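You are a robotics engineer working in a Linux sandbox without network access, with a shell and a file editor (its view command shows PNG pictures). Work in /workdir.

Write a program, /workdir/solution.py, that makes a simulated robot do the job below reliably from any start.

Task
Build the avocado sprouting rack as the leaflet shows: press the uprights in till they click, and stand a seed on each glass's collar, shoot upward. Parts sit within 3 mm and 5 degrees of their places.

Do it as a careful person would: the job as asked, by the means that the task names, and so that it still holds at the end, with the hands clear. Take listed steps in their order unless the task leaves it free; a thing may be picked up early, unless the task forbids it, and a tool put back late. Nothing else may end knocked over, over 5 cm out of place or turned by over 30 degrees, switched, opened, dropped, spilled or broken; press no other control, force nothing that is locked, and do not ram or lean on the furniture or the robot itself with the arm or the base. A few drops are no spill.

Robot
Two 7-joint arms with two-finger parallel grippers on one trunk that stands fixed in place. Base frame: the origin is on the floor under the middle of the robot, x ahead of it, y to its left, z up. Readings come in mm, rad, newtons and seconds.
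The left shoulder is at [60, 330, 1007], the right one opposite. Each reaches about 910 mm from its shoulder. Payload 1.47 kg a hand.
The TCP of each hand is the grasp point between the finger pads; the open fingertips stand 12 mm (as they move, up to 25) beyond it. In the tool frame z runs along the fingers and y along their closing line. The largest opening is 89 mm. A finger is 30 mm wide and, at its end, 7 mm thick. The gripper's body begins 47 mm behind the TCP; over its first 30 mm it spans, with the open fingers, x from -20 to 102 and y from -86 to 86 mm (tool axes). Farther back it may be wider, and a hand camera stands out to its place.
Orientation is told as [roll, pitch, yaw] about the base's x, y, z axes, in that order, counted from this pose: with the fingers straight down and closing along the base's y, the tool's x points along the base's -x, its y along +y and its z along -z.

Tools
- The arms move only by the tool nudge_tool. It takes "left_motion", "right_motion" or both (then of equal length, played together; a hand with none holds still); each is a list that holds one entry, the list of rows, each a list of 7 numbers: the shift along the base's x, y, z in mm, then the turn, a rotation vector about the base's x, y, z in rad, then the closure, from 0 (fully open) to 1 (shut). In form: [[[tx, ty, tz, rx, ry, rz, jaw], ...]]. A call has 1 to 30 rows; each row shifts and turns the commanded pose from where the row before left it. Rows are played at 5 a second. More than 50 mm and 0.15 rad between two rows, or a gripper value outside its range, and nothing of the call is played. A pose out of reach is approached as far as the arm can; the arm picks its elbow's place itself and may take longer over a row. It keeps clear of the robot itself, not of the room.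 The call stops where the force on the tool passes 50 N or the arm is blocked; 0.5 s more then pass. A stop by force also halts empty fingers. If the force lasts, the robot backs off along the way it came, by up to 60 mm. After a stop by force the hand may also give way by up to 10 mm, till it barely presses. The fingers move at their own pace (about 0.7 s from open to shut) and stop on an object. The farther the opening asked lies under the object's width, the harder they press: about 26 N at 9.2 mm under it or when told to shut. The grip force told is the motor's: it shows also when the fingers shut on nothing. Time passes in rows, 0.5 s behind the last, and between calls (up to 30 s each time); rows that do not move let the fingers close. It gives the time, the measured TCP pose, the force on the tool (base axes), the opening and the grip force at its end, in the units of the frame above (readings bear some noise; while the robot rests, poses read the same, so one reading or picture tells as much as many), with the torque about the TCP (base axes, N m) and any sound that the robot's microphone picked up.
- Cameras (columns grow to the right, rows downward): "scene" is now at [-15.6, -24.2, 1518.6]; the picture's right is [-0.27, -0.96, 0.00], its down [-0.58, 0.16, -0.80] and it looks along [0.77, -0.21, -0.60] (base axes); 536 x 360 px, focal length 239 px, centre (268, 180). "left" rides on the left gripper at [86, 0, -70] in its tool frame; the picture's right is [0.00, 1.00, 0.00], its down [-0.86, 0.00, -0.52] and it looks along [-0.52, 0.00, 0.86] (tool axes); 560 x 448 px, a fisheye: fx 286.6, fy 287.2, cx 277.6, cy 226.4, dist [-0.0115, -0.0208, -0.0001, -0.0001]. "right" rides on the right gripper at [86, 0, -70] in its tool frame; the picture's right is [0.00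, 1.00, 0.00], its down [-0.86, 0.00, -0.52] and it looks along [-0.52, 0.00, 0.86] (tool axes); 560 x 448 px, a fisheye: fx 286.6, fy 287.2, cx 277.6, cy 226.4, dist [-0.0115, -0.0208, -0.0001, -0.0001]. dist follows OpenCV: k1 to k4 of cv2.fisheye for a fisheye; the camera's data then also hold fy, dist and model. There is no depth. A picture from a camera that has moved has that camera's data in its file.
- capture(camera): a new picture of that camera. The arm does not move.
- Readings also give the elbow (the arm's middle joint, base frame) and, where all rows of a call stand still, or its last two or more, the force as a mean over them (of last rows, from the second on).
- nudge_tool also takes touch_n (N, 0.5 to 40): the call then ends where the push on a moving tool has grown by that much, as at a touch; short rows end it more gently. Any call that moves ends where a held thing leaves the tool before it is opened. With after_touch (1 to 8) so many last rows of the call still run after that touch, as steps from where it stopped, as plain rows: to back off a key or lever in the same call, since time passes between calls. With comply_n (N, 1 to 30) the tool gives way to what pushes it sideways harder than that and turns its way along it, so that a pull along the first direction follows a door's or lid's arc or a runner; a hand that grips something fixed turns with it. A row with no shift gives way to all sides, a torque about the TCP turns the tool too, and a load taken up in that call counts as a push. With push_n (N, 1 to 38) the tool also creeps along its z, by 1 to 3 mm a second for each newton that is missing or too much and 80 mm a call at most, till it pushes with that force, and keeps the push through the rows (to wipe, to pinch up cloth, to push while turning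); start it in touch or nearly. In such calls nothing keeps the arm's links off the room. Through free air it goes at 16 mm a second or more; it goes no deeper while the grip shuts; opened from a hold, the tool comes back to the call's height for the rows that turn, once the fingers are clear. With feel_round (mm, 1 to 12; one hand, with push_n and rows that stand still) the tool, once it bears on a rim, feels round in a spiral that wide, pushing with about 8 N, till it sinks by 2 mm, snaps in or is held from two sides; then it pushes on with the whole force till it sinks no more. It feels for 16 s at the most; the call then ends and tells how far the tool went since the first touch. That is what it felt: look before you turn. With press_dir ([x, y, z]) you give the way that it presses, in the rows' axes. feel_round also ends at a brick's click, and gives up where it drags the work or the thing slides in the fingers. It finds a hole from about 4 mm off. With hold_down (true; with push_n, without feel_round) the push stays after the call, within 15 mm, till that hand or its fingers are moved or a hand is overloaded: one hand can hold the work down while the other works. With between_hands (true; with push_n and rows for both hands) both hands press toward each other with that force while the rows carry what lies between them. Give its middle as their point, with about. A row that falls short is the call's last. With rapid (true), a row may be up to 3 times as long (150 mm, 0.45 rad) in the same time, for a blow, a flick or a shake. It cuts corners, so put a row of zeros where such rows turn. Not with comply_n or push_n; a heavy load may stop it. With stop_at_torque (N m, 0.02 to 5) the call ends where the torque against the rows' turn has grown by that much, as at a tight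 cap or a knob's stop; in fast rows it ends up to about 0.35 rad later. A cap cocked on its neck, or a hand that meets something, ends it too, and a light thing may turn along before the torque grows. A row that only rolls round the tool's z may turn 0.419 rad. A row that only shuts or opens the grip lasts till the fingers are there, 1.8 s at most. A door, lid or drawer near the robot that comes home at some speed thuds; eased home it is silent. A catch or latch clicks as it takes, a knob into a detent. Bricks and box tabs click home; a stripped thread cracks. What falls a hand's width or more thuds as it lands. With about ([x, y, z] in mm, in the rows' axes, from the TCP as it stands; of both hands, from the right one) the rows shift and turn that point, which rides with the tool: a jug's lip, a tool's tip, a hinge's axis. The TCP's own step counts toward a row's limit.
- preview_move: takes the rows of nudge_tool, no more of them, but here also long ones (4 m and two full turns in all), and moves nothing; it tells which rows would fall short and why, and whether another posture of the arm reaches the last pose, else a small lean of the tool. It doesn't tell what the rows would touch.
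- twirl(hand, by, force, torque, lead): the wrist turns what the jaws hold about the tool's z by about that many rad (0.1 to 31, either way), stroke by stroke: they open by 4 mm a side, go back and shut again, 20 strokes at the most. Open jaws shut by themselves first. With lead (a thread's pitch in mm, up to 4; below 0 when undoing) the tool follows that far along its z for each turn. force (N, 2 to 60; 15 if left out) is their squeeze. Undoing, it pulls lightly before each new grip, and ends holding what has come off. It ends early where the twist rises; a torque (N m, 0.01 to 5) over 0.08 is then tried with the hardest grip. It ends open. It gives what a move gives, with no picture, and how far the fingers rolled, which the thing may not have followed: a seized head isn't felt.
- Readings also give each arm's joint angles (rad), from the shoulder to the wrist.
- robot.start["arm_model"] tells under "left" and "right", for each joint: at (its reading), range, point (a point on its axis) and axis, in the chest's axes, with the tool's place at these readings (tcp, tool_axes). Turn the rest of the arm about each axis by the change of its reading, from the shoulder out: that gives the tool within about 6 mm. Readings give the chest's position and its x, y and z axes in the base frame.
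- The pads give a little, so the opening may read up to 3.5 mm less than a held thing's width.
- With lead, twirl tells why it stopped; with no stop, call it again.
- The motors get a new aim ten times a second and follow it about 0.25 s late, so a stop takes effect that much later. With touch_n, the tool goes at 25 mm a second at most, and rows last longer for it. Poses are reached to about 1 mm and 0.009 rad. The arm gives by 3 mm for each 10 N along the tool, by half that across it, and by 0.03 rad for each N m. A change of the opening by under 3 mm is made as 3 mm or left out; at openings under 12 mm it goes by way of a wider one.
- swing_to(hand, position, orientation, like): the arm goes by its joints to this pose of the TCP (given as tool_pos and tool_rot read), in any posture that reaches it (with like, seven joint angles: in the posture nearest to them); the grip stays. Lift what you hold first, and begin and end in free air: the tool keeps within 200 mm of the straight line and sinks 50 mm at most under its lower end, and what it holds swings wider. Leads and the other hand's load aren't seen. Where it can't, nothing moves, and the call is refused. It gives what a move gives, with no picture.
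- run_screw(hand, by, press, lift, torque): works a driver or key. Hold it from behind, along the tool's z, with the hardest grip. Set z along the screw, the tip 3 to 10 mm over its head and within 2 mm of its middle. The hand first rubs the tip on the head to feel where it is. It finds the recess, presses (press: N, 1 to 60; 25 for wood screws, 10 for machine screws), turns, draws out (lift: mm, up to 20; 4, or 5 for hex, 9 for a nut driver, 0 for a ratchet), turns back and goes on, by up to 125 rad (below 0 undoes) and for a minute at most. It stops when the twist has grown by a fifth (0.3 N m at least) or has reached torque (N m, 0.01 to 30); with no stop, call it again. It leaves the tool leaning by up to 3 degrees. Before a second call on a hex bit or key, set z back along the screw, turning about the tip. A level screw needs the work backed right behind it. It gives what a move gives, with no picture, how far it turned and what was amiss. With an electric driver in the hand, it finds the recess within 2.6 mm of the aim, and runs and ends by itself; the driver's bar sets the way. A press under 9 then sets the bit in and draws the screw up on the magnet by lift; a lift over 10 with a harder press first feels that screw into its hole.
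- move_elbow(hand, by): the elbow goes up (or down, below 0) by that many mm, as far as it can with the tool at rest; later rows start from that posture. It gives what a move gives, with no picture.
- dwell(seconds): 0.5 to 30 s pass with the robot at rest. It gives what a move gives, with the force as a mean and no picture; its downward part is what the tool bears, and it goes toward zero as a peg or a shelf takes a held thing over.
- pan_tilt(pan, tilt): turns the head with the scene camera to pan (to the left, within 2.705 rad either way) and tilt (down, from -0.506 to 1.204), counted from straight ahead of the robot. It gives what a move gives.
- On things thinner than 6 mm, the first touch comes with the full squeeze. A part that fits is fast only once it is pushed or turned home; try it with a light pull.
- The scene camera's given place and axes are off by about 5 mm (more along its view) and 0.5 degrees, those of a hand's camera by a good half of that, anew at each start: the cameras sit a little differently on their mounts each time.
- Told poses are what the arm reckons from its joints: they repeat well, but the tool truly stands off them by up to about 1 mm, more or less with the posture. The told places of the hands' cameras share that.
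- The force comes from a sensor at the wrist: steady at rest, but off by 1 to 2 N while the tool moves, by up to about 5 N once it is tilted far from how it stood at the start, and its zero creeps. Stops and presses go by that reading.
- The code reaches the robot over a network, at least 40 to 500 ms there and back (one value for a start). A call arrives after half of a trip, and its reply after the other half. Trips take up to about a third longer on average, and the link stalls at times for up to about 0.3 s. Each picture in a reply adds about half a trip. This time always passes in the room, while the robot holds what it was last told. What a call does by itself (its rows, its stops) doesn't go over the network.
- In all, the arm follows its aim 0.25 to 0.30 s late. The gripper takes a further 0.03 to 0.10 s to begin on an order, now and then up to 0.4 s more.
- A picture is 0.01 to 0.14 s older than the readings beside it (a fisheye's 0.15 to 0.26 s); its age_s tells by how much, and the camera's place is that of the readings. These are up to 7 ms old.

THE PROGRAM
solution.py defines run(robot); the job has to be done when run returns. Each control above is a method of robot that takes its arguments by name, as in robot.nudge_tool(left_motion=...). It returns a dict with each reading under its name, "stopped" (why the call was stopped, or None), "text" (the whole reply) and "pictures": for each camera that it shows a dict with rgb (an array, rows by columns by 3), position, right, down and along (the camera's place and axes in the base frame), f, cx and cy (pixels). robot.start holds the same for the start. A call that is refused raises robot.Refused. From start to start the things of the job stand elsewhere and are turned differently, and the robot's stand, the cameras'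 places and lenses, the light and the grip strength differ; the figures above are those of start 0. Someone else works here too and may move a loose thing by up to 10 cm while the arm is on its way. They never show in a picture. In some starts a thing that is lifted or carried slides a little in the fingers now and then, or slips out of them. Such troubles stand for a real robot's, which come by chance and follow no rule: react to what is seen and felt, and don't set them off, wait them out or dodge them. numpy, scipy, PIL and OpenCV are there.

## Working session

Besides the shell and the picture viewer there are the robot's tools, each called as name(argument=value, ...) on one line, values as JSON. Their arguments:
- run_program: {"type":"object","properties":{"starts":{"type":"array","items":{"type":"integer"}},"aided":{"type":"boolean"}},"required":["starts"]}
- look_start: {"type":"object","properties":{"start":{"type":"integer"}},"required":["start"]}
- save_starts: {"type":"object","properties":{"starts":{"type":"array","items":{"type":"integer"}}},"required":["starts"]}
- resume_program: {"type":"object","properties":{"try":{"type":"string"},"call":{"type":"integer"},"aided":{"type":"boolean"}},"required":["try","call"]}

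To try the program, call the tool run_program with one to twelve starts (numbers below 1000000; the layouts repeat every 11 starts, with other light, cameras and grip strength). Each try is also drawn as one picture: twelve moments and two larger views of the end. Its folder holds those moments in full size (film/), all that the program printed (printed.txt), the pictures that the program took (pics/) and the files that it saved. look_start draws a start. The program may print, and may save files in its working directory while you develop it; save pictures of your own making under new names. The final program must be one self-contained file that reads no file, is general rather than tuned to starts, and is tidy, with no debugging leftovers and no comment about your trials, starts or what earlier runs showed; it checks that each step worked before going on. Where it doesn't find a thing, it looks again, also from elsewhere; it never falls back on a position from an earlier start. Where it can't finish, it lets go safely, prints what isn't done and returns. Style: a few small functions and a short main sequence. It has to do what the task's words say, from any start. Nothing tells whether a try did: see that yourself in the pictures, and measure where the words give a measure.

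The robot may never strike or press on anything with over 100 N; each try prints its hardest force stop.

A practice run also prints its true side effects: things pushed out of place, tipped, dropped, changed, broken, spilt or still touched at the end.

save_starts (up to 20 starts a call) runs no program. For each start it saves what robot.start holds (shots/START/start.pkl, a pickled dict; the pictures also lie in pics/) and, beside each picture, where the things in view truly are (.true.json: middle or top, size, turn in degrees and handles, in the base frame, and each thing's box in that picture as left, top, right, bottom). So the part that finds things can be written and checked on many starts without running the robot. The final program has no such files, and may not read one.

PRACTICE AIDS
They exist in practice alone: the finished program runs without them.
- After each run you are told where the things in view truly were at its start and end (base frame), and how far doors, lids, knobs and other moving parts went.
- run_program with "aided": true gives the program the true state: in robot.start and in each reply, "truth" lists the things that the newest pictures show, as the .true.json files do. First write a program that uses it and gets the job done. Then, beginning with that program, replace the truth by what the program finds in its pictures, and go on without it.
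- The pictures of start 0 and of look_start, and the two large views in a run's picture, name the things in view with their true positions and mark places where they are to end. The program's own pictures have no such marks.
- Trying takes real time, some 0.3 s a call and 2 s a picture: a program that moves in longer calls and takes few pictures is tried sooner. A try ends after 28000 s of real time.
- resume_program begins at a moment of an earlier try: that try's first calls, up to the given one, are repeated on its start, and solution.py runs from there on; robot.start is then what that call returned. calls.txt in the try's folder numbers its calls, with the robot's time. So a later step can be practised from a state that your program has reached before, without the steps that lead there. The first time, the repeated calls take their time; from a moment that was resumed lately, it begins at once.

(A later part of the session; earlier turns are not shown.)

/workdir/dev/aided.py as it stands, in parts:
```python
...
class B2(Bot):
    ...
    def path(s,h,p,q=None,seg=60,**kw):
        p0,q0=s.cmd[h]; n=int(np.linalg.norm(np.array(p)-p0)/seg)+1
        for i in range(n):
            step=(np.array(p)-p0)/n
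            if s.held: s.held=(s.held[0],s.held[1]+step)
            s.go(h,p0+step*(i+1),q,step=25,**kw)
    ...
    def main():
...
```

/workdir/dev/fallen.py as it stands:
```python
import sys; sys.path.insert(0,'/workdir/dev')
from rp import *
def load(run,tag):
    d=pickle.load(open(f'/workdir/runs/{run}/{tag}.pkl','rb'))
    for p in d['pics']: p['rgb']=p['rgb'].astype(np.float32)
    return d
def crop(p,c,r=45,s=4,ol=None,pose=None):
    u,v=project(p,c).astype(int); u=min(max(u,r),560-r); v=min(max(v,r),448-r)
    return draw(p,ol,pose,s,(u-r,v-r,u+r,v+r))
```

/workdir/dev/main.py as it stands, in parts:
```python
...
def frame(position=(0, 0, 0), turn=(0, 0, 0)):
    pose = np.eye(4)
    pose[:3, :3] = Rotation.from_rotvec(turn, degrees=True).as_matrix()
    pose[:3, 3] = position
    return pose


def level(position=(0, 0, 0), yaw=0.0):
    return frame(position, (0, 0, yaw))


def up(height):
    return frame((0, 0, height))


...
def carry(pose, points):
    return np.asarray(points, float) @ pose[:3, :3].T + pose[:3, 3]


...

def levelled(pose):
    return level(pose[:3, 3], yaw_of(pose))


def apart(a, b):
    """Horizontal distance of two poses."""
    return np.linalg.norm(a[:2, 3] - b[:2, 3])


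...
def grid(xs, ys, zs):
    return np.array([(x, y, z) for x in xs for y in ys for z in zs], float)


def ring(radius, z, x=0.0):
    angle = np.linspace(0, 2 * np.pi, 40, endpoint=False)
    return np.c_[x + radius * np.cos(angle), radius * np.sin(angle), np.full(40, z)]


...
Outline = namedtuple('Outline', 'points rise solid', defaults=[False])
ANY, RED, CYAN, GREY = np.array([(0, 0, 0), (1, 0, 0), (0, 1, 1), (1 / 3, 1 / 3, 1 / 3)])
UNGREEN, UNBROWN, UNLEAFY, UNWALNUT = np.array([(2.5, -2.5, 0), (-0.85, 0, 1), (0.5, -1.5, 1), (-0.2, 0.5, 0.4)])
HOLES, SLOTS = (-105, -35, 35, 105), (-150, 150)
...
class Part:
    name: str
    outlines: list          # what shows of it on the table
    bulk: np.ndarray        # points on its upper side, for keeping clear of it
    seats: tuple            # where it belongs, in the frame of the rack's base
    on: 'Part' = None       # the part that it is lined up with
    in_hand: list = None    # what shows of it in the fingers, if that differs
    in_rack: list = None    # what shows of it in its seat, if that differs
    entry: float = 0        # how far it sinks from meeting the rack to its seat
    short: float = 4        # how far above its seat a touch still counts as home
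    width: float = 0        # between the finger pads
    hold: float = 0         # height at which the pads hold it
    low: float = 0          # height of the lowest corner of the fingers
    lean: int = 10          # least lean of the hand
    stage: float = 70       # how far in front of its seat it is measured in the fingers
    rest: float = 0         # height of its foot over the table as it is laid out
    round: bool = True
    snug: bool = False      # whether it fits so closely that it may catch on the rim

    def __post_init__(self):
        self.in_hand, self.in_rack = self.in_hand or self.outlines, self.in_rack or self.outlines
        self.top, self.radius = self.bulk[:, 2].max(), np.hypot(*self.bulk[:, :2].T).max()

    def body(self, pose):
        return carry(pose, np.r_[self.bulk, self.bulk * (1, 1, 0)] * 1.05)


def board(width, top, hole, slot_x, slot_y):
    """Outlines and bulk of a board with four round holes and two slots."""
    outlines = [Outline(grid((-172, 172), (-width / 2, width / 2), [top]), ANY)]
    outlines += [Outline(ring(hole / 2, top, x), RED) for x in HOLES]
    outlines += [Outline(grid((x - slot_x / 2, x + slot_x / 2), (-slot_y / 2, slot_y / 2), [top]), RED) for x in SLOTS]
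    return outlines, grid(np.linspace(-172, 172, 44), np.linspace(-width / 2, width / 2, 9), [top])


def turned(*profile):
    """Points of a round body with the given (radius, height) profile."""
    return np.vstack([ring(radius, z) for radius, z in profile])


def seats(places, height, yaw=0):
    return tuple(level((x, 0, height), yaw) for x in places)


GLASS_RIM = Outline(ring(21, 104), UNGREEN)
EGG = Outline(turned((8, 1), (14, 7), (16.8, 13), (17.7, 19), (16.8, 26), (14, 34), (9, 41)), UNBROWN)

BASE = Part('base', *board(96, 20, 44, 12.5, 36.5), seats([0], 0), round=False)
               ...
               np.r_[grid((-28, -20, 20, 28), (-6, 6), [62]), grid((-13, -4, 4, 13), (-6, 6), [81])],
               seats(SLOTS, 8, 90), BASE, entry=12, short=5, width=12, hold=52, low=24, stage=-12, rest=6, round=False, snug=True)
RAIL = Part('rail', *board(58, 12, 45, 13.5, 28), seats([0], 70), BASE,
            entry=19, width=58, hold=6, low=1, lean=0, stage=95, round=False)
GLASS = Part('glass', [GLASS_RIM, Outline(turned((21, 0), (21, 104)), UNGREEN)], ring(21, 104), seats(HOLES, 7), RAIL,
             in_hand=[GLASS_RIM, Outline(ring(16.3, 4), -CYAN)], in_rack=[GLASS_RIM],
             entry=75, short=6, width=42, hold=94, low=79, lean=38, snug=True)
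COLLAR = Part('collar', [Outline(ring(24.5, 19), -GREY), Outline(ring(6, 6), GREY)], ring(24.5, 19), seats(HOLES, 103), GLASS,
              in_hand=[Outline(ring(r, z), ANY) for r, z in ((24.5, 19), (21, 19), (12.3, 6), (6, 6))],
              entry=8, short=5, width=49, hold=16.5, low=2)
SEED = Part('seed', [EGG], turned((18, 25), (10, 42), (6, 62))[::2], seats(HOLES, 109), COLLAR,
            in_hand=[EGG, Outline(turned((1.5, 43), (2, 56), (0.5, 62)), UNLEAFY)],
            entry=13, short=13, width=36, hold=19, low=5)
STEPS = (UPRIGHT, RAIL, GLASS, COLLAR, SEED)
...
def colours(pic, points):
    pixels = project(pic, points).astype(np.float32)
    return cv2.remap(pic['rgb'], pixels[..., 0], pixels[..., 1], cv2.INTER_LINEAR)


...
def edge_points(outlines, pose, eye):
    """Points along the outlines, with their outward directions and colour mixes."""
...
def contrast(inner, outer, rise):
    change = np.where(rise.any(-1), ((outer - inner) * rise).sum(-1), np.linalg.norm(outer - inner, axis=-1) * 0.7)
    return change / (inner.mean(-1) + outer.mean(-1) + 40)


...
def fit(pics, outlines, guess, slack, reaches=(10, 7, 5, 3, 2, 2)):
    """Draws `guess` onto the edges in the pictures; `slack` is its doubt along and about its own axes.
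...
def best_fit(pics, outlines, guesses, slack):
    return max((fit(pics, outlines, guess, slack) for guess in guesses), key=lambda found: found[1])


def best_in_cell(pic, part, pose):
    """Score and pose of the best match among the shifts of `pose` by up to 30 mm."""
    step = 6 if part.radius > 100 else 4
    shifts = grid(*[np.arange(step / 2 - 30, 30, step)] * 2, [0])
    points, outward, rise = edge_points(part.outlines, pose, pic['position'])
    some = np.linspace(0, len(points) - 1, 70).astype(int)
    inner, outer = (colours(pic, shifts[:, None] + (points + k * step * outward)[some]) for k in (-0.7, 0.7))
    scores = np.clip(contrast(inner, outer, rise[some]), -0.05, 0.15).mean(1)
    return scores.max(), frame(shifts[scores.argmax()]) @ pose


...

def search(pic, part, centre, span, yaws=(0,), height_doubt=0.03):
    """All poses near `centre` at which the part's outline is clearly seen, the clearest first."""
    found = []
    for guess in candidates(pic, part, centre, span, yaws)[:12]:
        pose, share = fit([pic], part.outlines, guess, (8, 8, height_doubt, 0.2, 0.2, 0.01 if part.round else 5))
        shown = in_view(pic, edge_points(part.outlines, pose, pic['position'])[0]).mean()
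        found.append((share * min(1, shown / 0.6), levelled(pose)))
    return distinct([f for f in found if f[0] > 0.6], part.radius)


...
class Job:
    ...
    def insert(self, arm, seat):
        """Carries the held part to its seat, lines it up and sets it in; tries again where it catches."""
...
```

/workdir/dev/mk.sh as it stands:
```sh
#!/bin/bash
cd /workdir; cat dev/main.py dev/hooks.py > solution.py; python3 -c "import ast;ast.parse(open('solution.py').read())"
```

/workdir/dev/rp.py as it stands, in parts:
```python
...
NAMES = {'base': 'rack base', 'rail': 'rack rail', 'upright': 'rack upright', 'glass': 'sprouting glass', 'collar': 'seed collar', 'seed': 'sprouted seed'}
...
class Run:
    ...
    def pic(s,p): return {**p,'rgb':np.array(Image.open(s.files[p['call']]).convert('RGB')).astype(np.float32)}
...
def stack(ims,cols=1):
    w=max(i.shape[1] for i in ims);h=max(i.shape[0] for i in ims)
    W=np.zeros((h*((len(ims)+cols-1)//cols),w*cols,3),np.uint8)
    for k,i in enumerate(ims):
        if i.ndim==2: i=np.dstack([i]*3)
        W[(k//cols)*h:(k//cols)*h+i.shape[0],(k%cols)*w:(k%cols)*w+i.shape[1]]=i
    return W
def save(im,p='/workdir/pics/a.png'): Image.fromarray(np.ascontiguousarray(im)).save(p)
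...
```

View /workdir/pics/a.png

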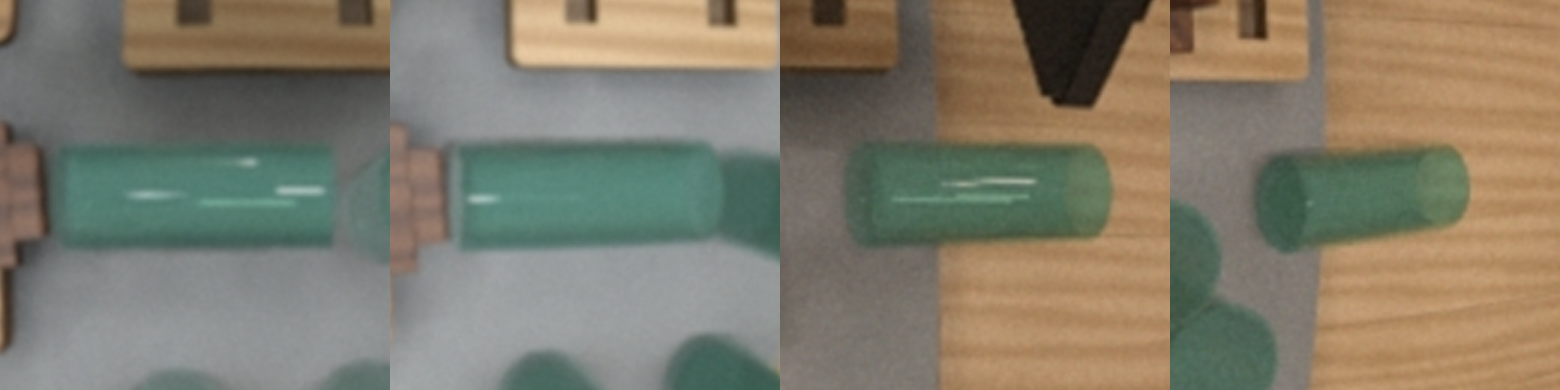

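```bash
cd /workdir; python3 - <<'E'
s=open('dev/main.py').read()
def rep(a,b,n=1):
    global s
    assert s.count(a)>=1,a
    s=s.replace(a,b)
rep('''def levelled(pose):''','''def tilt_of(pose):
    return np.degrees(np.arccos(np.clip(pose[2, 2], -1, 1)))


def levelled(pose):''')
rep('''    in_rack: list = None    # what shows of it in its seat, if that differs
''','''    in_rack: list = None    # what shows of it in its seat, if that differs
    fallen: list = None     # what shows of it however it lies, if that differs
    tilts: tuple = (0,)     # the tilts at which it may come to rest
''')
rep('''        self.in_hand, self.in_rack = self.in_hand or self.outlines, self.in_rack or self.outlines
''','''        self.in_hand, self.in_rack, self.fallen = (o or self.outlines for o in (self.in_hand, self.in_rack, self.fallen))
''')
rep('''    def body(self, pose):
        return carry(pose, np.r_[self.bulk, self.bulk * (1, 1, 0)] * 1.05)
''','''    def body(self, pose):
        return carry(pose, np.r_[self.bulk, self.bulk * (1, 1, 0)] * 1.05)

    def middle(self, pose):
        return pose @ up(self.top / 2)

    def lowest(self, pose):
        return carry(pose, np.vstack([outline.points for outline in self.fallen]))[:, 2].min()

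    def postures(self):
        """The ways in which it may lie on a level surface, with its middle over the origin."""
        step = min(450 / max(self.radius, self.top / 2), 20)
        for tilt in self.tilts:
            for yaw in [0] if self.round and not tilt else np.arange(0, 360 if tilt else 180, step):
                pose = level(yaw=yaw) @ frame(turn=(tilt, 0, 0)) @ up(-self.top / 2)
                yield up(-self.lowest(pose)) @ pose
''')
rep('''EGG = Outline(''','''GLASS_WALL = Outline(turned((21, 0), (21, 104)), UNGREEN)
SHOOT = Outline(turned((1.5, 43), (2, 56), (0.5, 62)), UNLEAFY)
EGG = Outline(''')
rep('''[GLASS_RIM, Outline(turned((21, 0), (21, 104)), UNGREEN)]''','[GLASS_RIM, GLASS_WALL]')
rep('''in_rack=[GLASS_RIM],
''','''in_rack=[GLASS_RIM],
             fallen=[GLASS_WALL, Outline(ring(20, 104), -UNGREEN)], tilts=(0, 50, 90),
''')
rep('''               seats(SLOTS, 8, 90), BASE, entry''','''               seats(SLOTS, 8, 90), BASE, tilts=(0, 45, 90), entry''')
rep('''              entry=8, short=5''','''              tilts=(0, 25, 50), entry=8, short=5''')
rep('''            in_hand=[EGG, Outline(turned((1.5, 43), (2, 56), (0.5, 62)), UNLEAFY)],
''','''            in_hand=[EGG, SHOOT], fallen=[EGG, SHOOT], tilts=(0, 50, 100),
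''')
old=s[s.index('def best_in_cell'):s.index('def search(')]
new='''def best_in_cell(pic, outlines, pose, step):
    """Score and pose of the best match among the shifts of `pose` by up to 30 mm."""
    shifts = grid(*[np.arange(step / 2 - 30, 30, step)] * 2, [0])
    points, outward, rise = edge_points(outlines, pose, pic['position'])
    some = np.linspace(0, len(points) - 1, 70).astype(int)
    inner, outer = (colours(pic, shifts[:, None] + (points + k * step * outward)[some]) for k in (-0.7, 0.7))
    scores = np.clip(contrast(inner, outer, rise[some]), -0.05, 0.15).mean(1)
    return scores.max(), frame(shifts[scores.argmax()]) @ pose


def candidates(pic, part, outlines, postures, centre, span):
    """(score, pose) of rough matches of the given postures within `span` of the point `centre`."""
    cells, step = np.arange(30 - span, span, 60), 6 if part.radius > 100 else 4
    scored = [best_in_cell(pic, outlines, frame(cell) @ posture, step)
              for cell in centre + grid(cells, cells, [0]) for posture in postures]
    return [s for s in scored if s[0] > 0.03]


def distinct(scored, spacing):
    """The poses of (score, pose) pairs, best first, without those that lie close to a better one."""
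    kept = []
    for _, pose in sorted(scored, key=lambda s: -s[0]):
        if all(apart(pose, other) > spacing for other in kept):
            kept.append(pose)
    return kept


'''
s=s.replace(old,new)
rep('''    for guess in candidates(pic, part, centre, span, yaws)[:12]:''','''    for guess in distinct(candidates(pic, part, part.outlines, [level(yaw=yaw) for yaw in yaws], centre, span), 12)[:12]:''')
open('dev/main.py','w').write(s)
E
cat > dev/ft.py <<'E'
"""offline test of the any-posture search"""
import sys,time; sys.path.insert(0,'/workdir/dev')
from fallen import *
PARTS={NAMES[p.name]:p for p in STEPS}
def allfits(pics,part,centre,span,heights,keep=40):
    post=[up(h)@p for h in heights for p in part.postures()]
    sc=candidates(pics[0],part,part.fallen,post,centre,span)
    sc.sort(key=lambda s:-s[0]); return sc
if __name__=='__main__':
    ims=[]
    for r in ('023_start11','023_start12','023_start13'):
        d=load(r,'after_upright')
        for t in d['truth']:
            if t['name'] not in PARTS or t['tilt']<5 or t['centre'][2]<700: continue
            part=PARTS[t['name']]; c=np.array(t['centre'],float)
            if sys.argv[1:] and part.name not in sys.argv[1:]: continue
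            pics=d['pics'][:2] if c[1]>d['base'][1,3] else d['pics'][2:]
            pics=sorted(pics,key=lambda p:np.linalg.norm(p['position']-c))
            t0=time.time(); sc=allfits(pics,part,np.r_[c[:2]+(11,-7),d['base'][2,3]],60,(0,16)); t1=time.time()
            sc=[s for s in sc if np.linalg.norm(part.middle(s[1])[:2,3]-c[:2])<20][:20]
            fs=[(fit(pics,part.fallen,g,(10,10,10,15,15,0.01 if part.round else 15)),s,i) for i,(s,g) in enumerate(sc)]
            if not fs: print(r,part.name,'none'); continue
            fs.sort(key=lambda f:-f[0][1]); (P,sh),s,i=fs[0]
            flip=[f[0][1] for f in fs if f[0][0][:3,2]@P[:3,2]<0.8]
            print(r[-2:],part.name,c,'tilt',t['tilt'],'->',f'{tilt_of(P):.0f} err',part.middle(P)[:3,3]-c,f'share {sh:.2f} coarse {s:.3f} rank {i} other {max(flip,default=0):.2f} t {t1-t0:.1f} {time.time()-t1:.1f}')
            ims.append(crop(pics[0],c,55,2,part.fallen,P))
    save(stack(ims,7))
E
python3 dev/ft.py
```

```text
11 glass [685. 184. 775.] tilt 90 -> 84 err [ 1.1  2.9 -7.2] share 0.57 coarse 0.116 rank 0 other 0.50 t 2.4 0.4
11 seed [ 704. -171.  794.] tilt 13 -> 13 err [ 1.2  0.6 -1.5] share 0.78 coarse 0.079 rank 16 other 0.00 t 1.1 0.4
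11 collar [ 610. -328.  775.] tilt 55 -> 38 err [-0.3  4.3 -2.9] share 0.51 coarse 0.059 rank 18 other 0.48 t 0.9 0.3
11 seed [ 856. -267.  771.] tilt 95 -> 95 err [ 1.8 -1.8 -0.5] share 0.84 coarse 0.130 rank 2 other 0.78 t 1.1 0.4
11 collar [ 647. -267.  768.] tilt 19 -> 22 err [ 1.5 -0.5 -1. ] share 0.84 coarse 0.118 rank 8 other 0.00 t 0.9 0.3
11 upright [687.  86. 780.] tilt 90 -> 92 err [1.8 1.9 1.6] share 0.55 coarse 0.047 rank 8 other 0.39 t 2.3 0.6
11 upright [627. -46. 776.] tilt 95 -> 98 err [ 0.5 -0.1 -0.9] share 0.70 coarse 0.073 rank 2 other 0.46 t 2.4 0.6
12 collar [ 621. -350.  773.] tilt 48 -> 18 err [-2.8 -3.3 -7.6] share 0.61 coarse 0.072 rank 9 other 0.58 t 0.9 0.4
12 collar [ 676. -265.  773.] tilt 47 -> 29 err [-1.5  2.6 -2.8] share 0.71 coarse 0.105 rank 8 other 0.53 t 0.9 0.3
12 seed [ 738. -187.  789.] tilt 106 -> 109 err [-0.7 -1.3  0.3] share 0.77 coarse 0.104 rank 11 other 0.64 t 1.2 0.4
12 upright [609.  75. 772.] tilt 90 -> 95 err [-0.1  2.3  5.1] share 0.66 coarse 0.035 rank 16 other 0.66 t 2.5 0.6
13 glass [681. 365. 773.] tilt 98 -> 85 err [  0.1   5.7 -10.2] share 0.72 coarse 0.075 rank 11 other 0.72 t 2.0 0.4
13 seed [ 710. -108.  789.] tilt 54 -> 58 err [-1.2  0.2 -2.7] share 0.66 coarse 0.104 rank 3 other 0.50 t 1.1 0.4
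13 seed [ 741. -194.  769.] tilt 106 -> 98 err [-0.2 -0.5 -1.4] share 0.66 coarse 0.140 rank 1 other 0.65 t 1.2 0.4
13 collar [ 636. -135.  775.] tilt 55 -> 47 err [-8.1  0.4  8.6] share 0.55 coarse 0.113 rank 0 other 0.53 t 0.9 0.3
13 seed [ 711. -253.  768.] tilt 109 -> 111 err [ 0.1  2.  -1.7] share 0.66 coarse 0.121 rank 3 other 0.62 t 1.2 0.4
13 upright [610. 200. 773.] tilt 102 -> 104 err [-0.1  0.9 -4.5] share 0.74 coarse 0.077 rank 3 other 0.52 t 2.4 0.6
13 upright [594. 248. 801.] tilt 11 -> 11 err [ 1.1  1.2 -2.8] share 0.76 coarse 0.056 rank 9 other 0.32 t 2.4 0.5
```

View /workdir/pics/a.png

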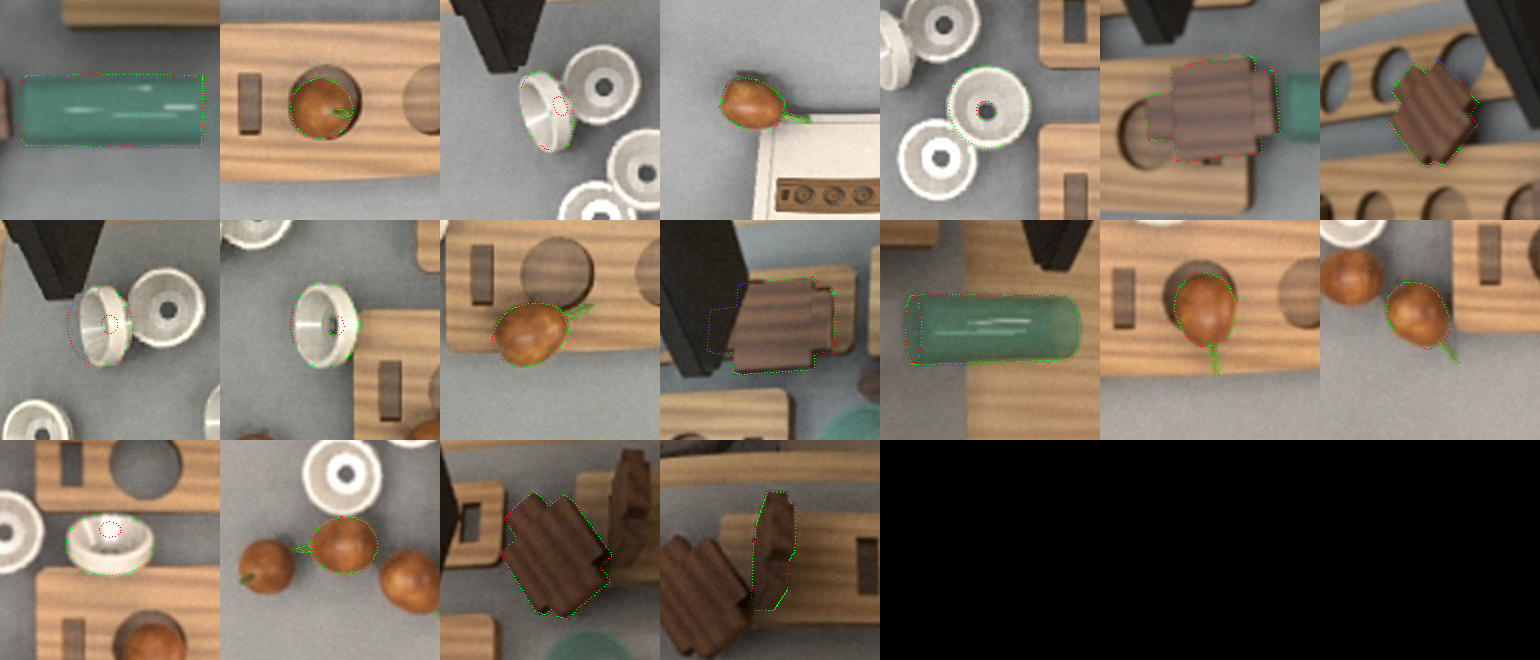

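```bash
cd /workdir; cat > /tmp/c3.py <<'E'
import sys; sys.path.insert(0,'/workdir/dev')
from ft import *
from scipy.optimize import minimize
cases=[]
for r in ('023_start11','023_start12','023_start13'):
    d=load(r,'after_upright')
    for t in d['truth']:
        if t['name']=='seed collar' and t['tilt']>40:
            c=np.array(t['centre'],float); cases.append((c,t['tilt'],sorted(d['pics'][2:],key=lambda p:np.linalg.norm(p['position']-c)),d['base'][2,3],t['size']))
print(cases[0][-1])
def model(r0,z1,r1): return [Outline(turned((r0,0),(r1,z1),(24.5,19)),-GREY)]
ims=[]; poses=[]
for c,tl,pics,z,_ in cases:
    ol=model(13,13,24.5)
    gs=[frame(c)@level(yaw=y)@frame(turn=(tl,0,0))@up(-9.5) for y in range(0,360,20)]
    P,sh=best_fit(pics,ol,gs,(3,3,3,5,5,.01)); poses.append(P); print(tl,tilt_of(P),sh,COLLAR.middle(P)[:3,3]-c)
    ims+=[crop(p,c,32,5,ol,P) for p in pics]
for r0 in (9,11,13,15,17):
    print(r0,[round(np.mean([fit(cs[2],model(r0,z1,r1),P,(3,3,3,5,5,.01),(4,3,2,2))[1] for cs,P in zip(cases,poses)]),2) for z1,r1 in ((8,20),(8,22),(10,22),(12,24.5),(14,24.5),(16,24.5))])
save(stack(ims,5))
E
python3 /tmp/c3.py
```

```text
[49.0, 49.0, 19.0]
55 50.056081825214605 0.7189792884748062 [1.5 4.4 5.4]
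48 43.57139208562949 0.8286466172613455 [-1.3  4.1  6.1]
47 43.61603070537803 0.9490894367655909 [-1.9  3.   3.8]
55 51.218489066483265 0.7222222222222222 [ 1.7  1.5 -1.4]
9 [np.float64(0.73), np.float64(0.74), np.float64(0.78), np.float64(0.8), np.float64(0.8), np.float64(0.78)]
11 [np.float64(0.74), np.float64(0.75), np.float64(0.78), np.float64(0.81), np.float64(0.8), np.float64(0.77)]
13 [np.float64(0.72), np.float64(0.75), np.float64(0.75), np.float64(0.78), np.float64(0.79), np.float64(0.78)]
15 [np.float64(0.7), np.float64(0.71), np.float64(0.72), np.float64(0.75), np.float64(0.74), np.float64(0.72)]
17 [np.float64(0.67), np.float64(0.67), np.float64(0.69), np.float64(0.69), np.float64(0.69), np.float64(0.69)]
```

View /workdir/pics/a.png

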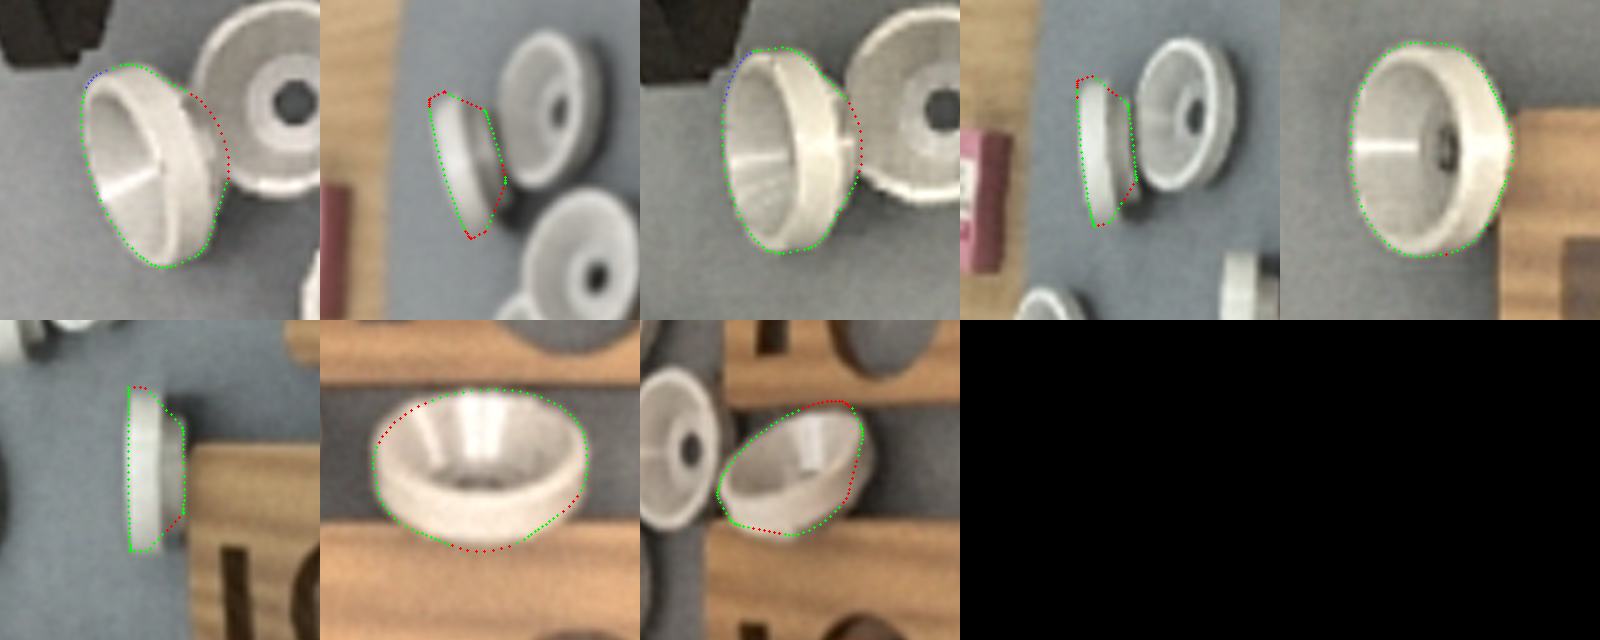

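```bash
cd /workdir; cat > /tmp/c3.py <<'E'
import sys; sys.path.insert(0,'/workdir/dev')
from ft import *
cases=[]
for r in ('023_start11','023_start12','023_start13'):
    d=load(r,'after_upright')
    for t in d['truth']:
        if t['name']=='seed collar' and t['tilt']>10:
            c=np.array(t['centre'],float); cases.append((c,t['tilt'],sorted(d['pics'][2:],key=lambda p:np.linalg.norm(p['position']-c)),d['base'][2,3],t['size']))
def model(z1,r0,inner): return [Outline(turned((24.5,z1),(24.5,19)),-GREY,True)]+([Outline(turned((r0,0),(r0,z1)),ANY)] if r0 else [])+([Outline(ring(inner,19),GREY)] if inner else [])
ims=[]; poses=[]
for c,tl,pics,z,_ in cases:
    ol=model(8,0,0)
    gs=[frame(c)@level(yaw=y)@frame(turn=(tl,0,0))@up(-9.5) for y in range(0,360,20)]
    P,sh=best_fit(pics,ol,gs,(3,3,3,5,5,.01)); poses.append(P); print(tl,tilt_of(P),sh,COLLAR.middle(P)[:3,3]-c, COLLAR.middle(P)[2,3]-z)
    ims+=[crop(p,c,32,4,model(8,16,21),P) for p in pics]
for args in [(z,0,0) for z in (6,7,8,9,10,11)]+[(8,r,0) for r in (13,14,15,16,17,18)]+[(8,0,r) for r in (19.5,20.5,21.5,22.5)]:
    fs=[fit(cs[2],model(*args),P,(3,3,3,5,5,.01),(4,3,2,2)) for cs,P in zip(cases,poses)]
    print(args,np.round(np.mean([f[1] for f in fs]),2),[round(tilt_of(f[0])-cs[1]) for f,cs in zip(fs,cases)])
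save(stack(ims,5))
E
python3 /tmp/c3.py
```

```text
55 55.37692748781454 0.7909806588643264 [ 1.6  0.5 -1.7] 19.816762211036007
19 14.645463264243272 0.8897376753437598 [1.4 1.5 2.7] 17.187626988024817
48 49.711446891647356 0.769786166539127 [-1.4  0.3 -0.5] 18.540581624289644
47 46.739163658060406 0.9042470378968445 [-1.3  1.   1. ] 20.055633484592477
55 56.56543097344421 0.772498231167024 [ 0.3  0.8 -2.9] 19.622645774605985
(6, 0, 0) 0.78 [2, -5, 3, 5, 4]
(7, 0, 0) 0.79 [2, -5, 2, 3, 3]
(8, 0, 0) 0.81 [1, -4, 2, 0, 1]
(9, 0, 0) 0.78 [-1, -3, 0, 0, 0]
(10, 0, 0) 0.8 [-2, -3, -2, 0, -1]
(11, 0, 0) 0.82 [-3, -2, -3, 0, -2]
(8, 13, 0) 0.79 [1, -4, 2, 0, 1]
(8, 14, 0) 0.78 [1, -4, 2, 0, 2]
(8, 15, 0) 0.8 [1, -4, 2, 0, 2]
(8, 16, 0) 0.79 [1, -4, 2, 0, 2]
(8, 17, 0) 0.79 [1, -4, 2, 0, 2]
(8, 18, 0) 0.78 [1, -4, 2, 0, 2]
(8, 0, 19.5) 0.81 [1, -4, 2, 0, 1]
(8, 0, 20.5) 0.81 [1, -4, 2, 0, 1]
(8, 0, 21.5) 0.81 [1, -4, 2, 0, 1]
(8, 0, 22.5) 0.81 [1, -4, 2, 0, 1]
```

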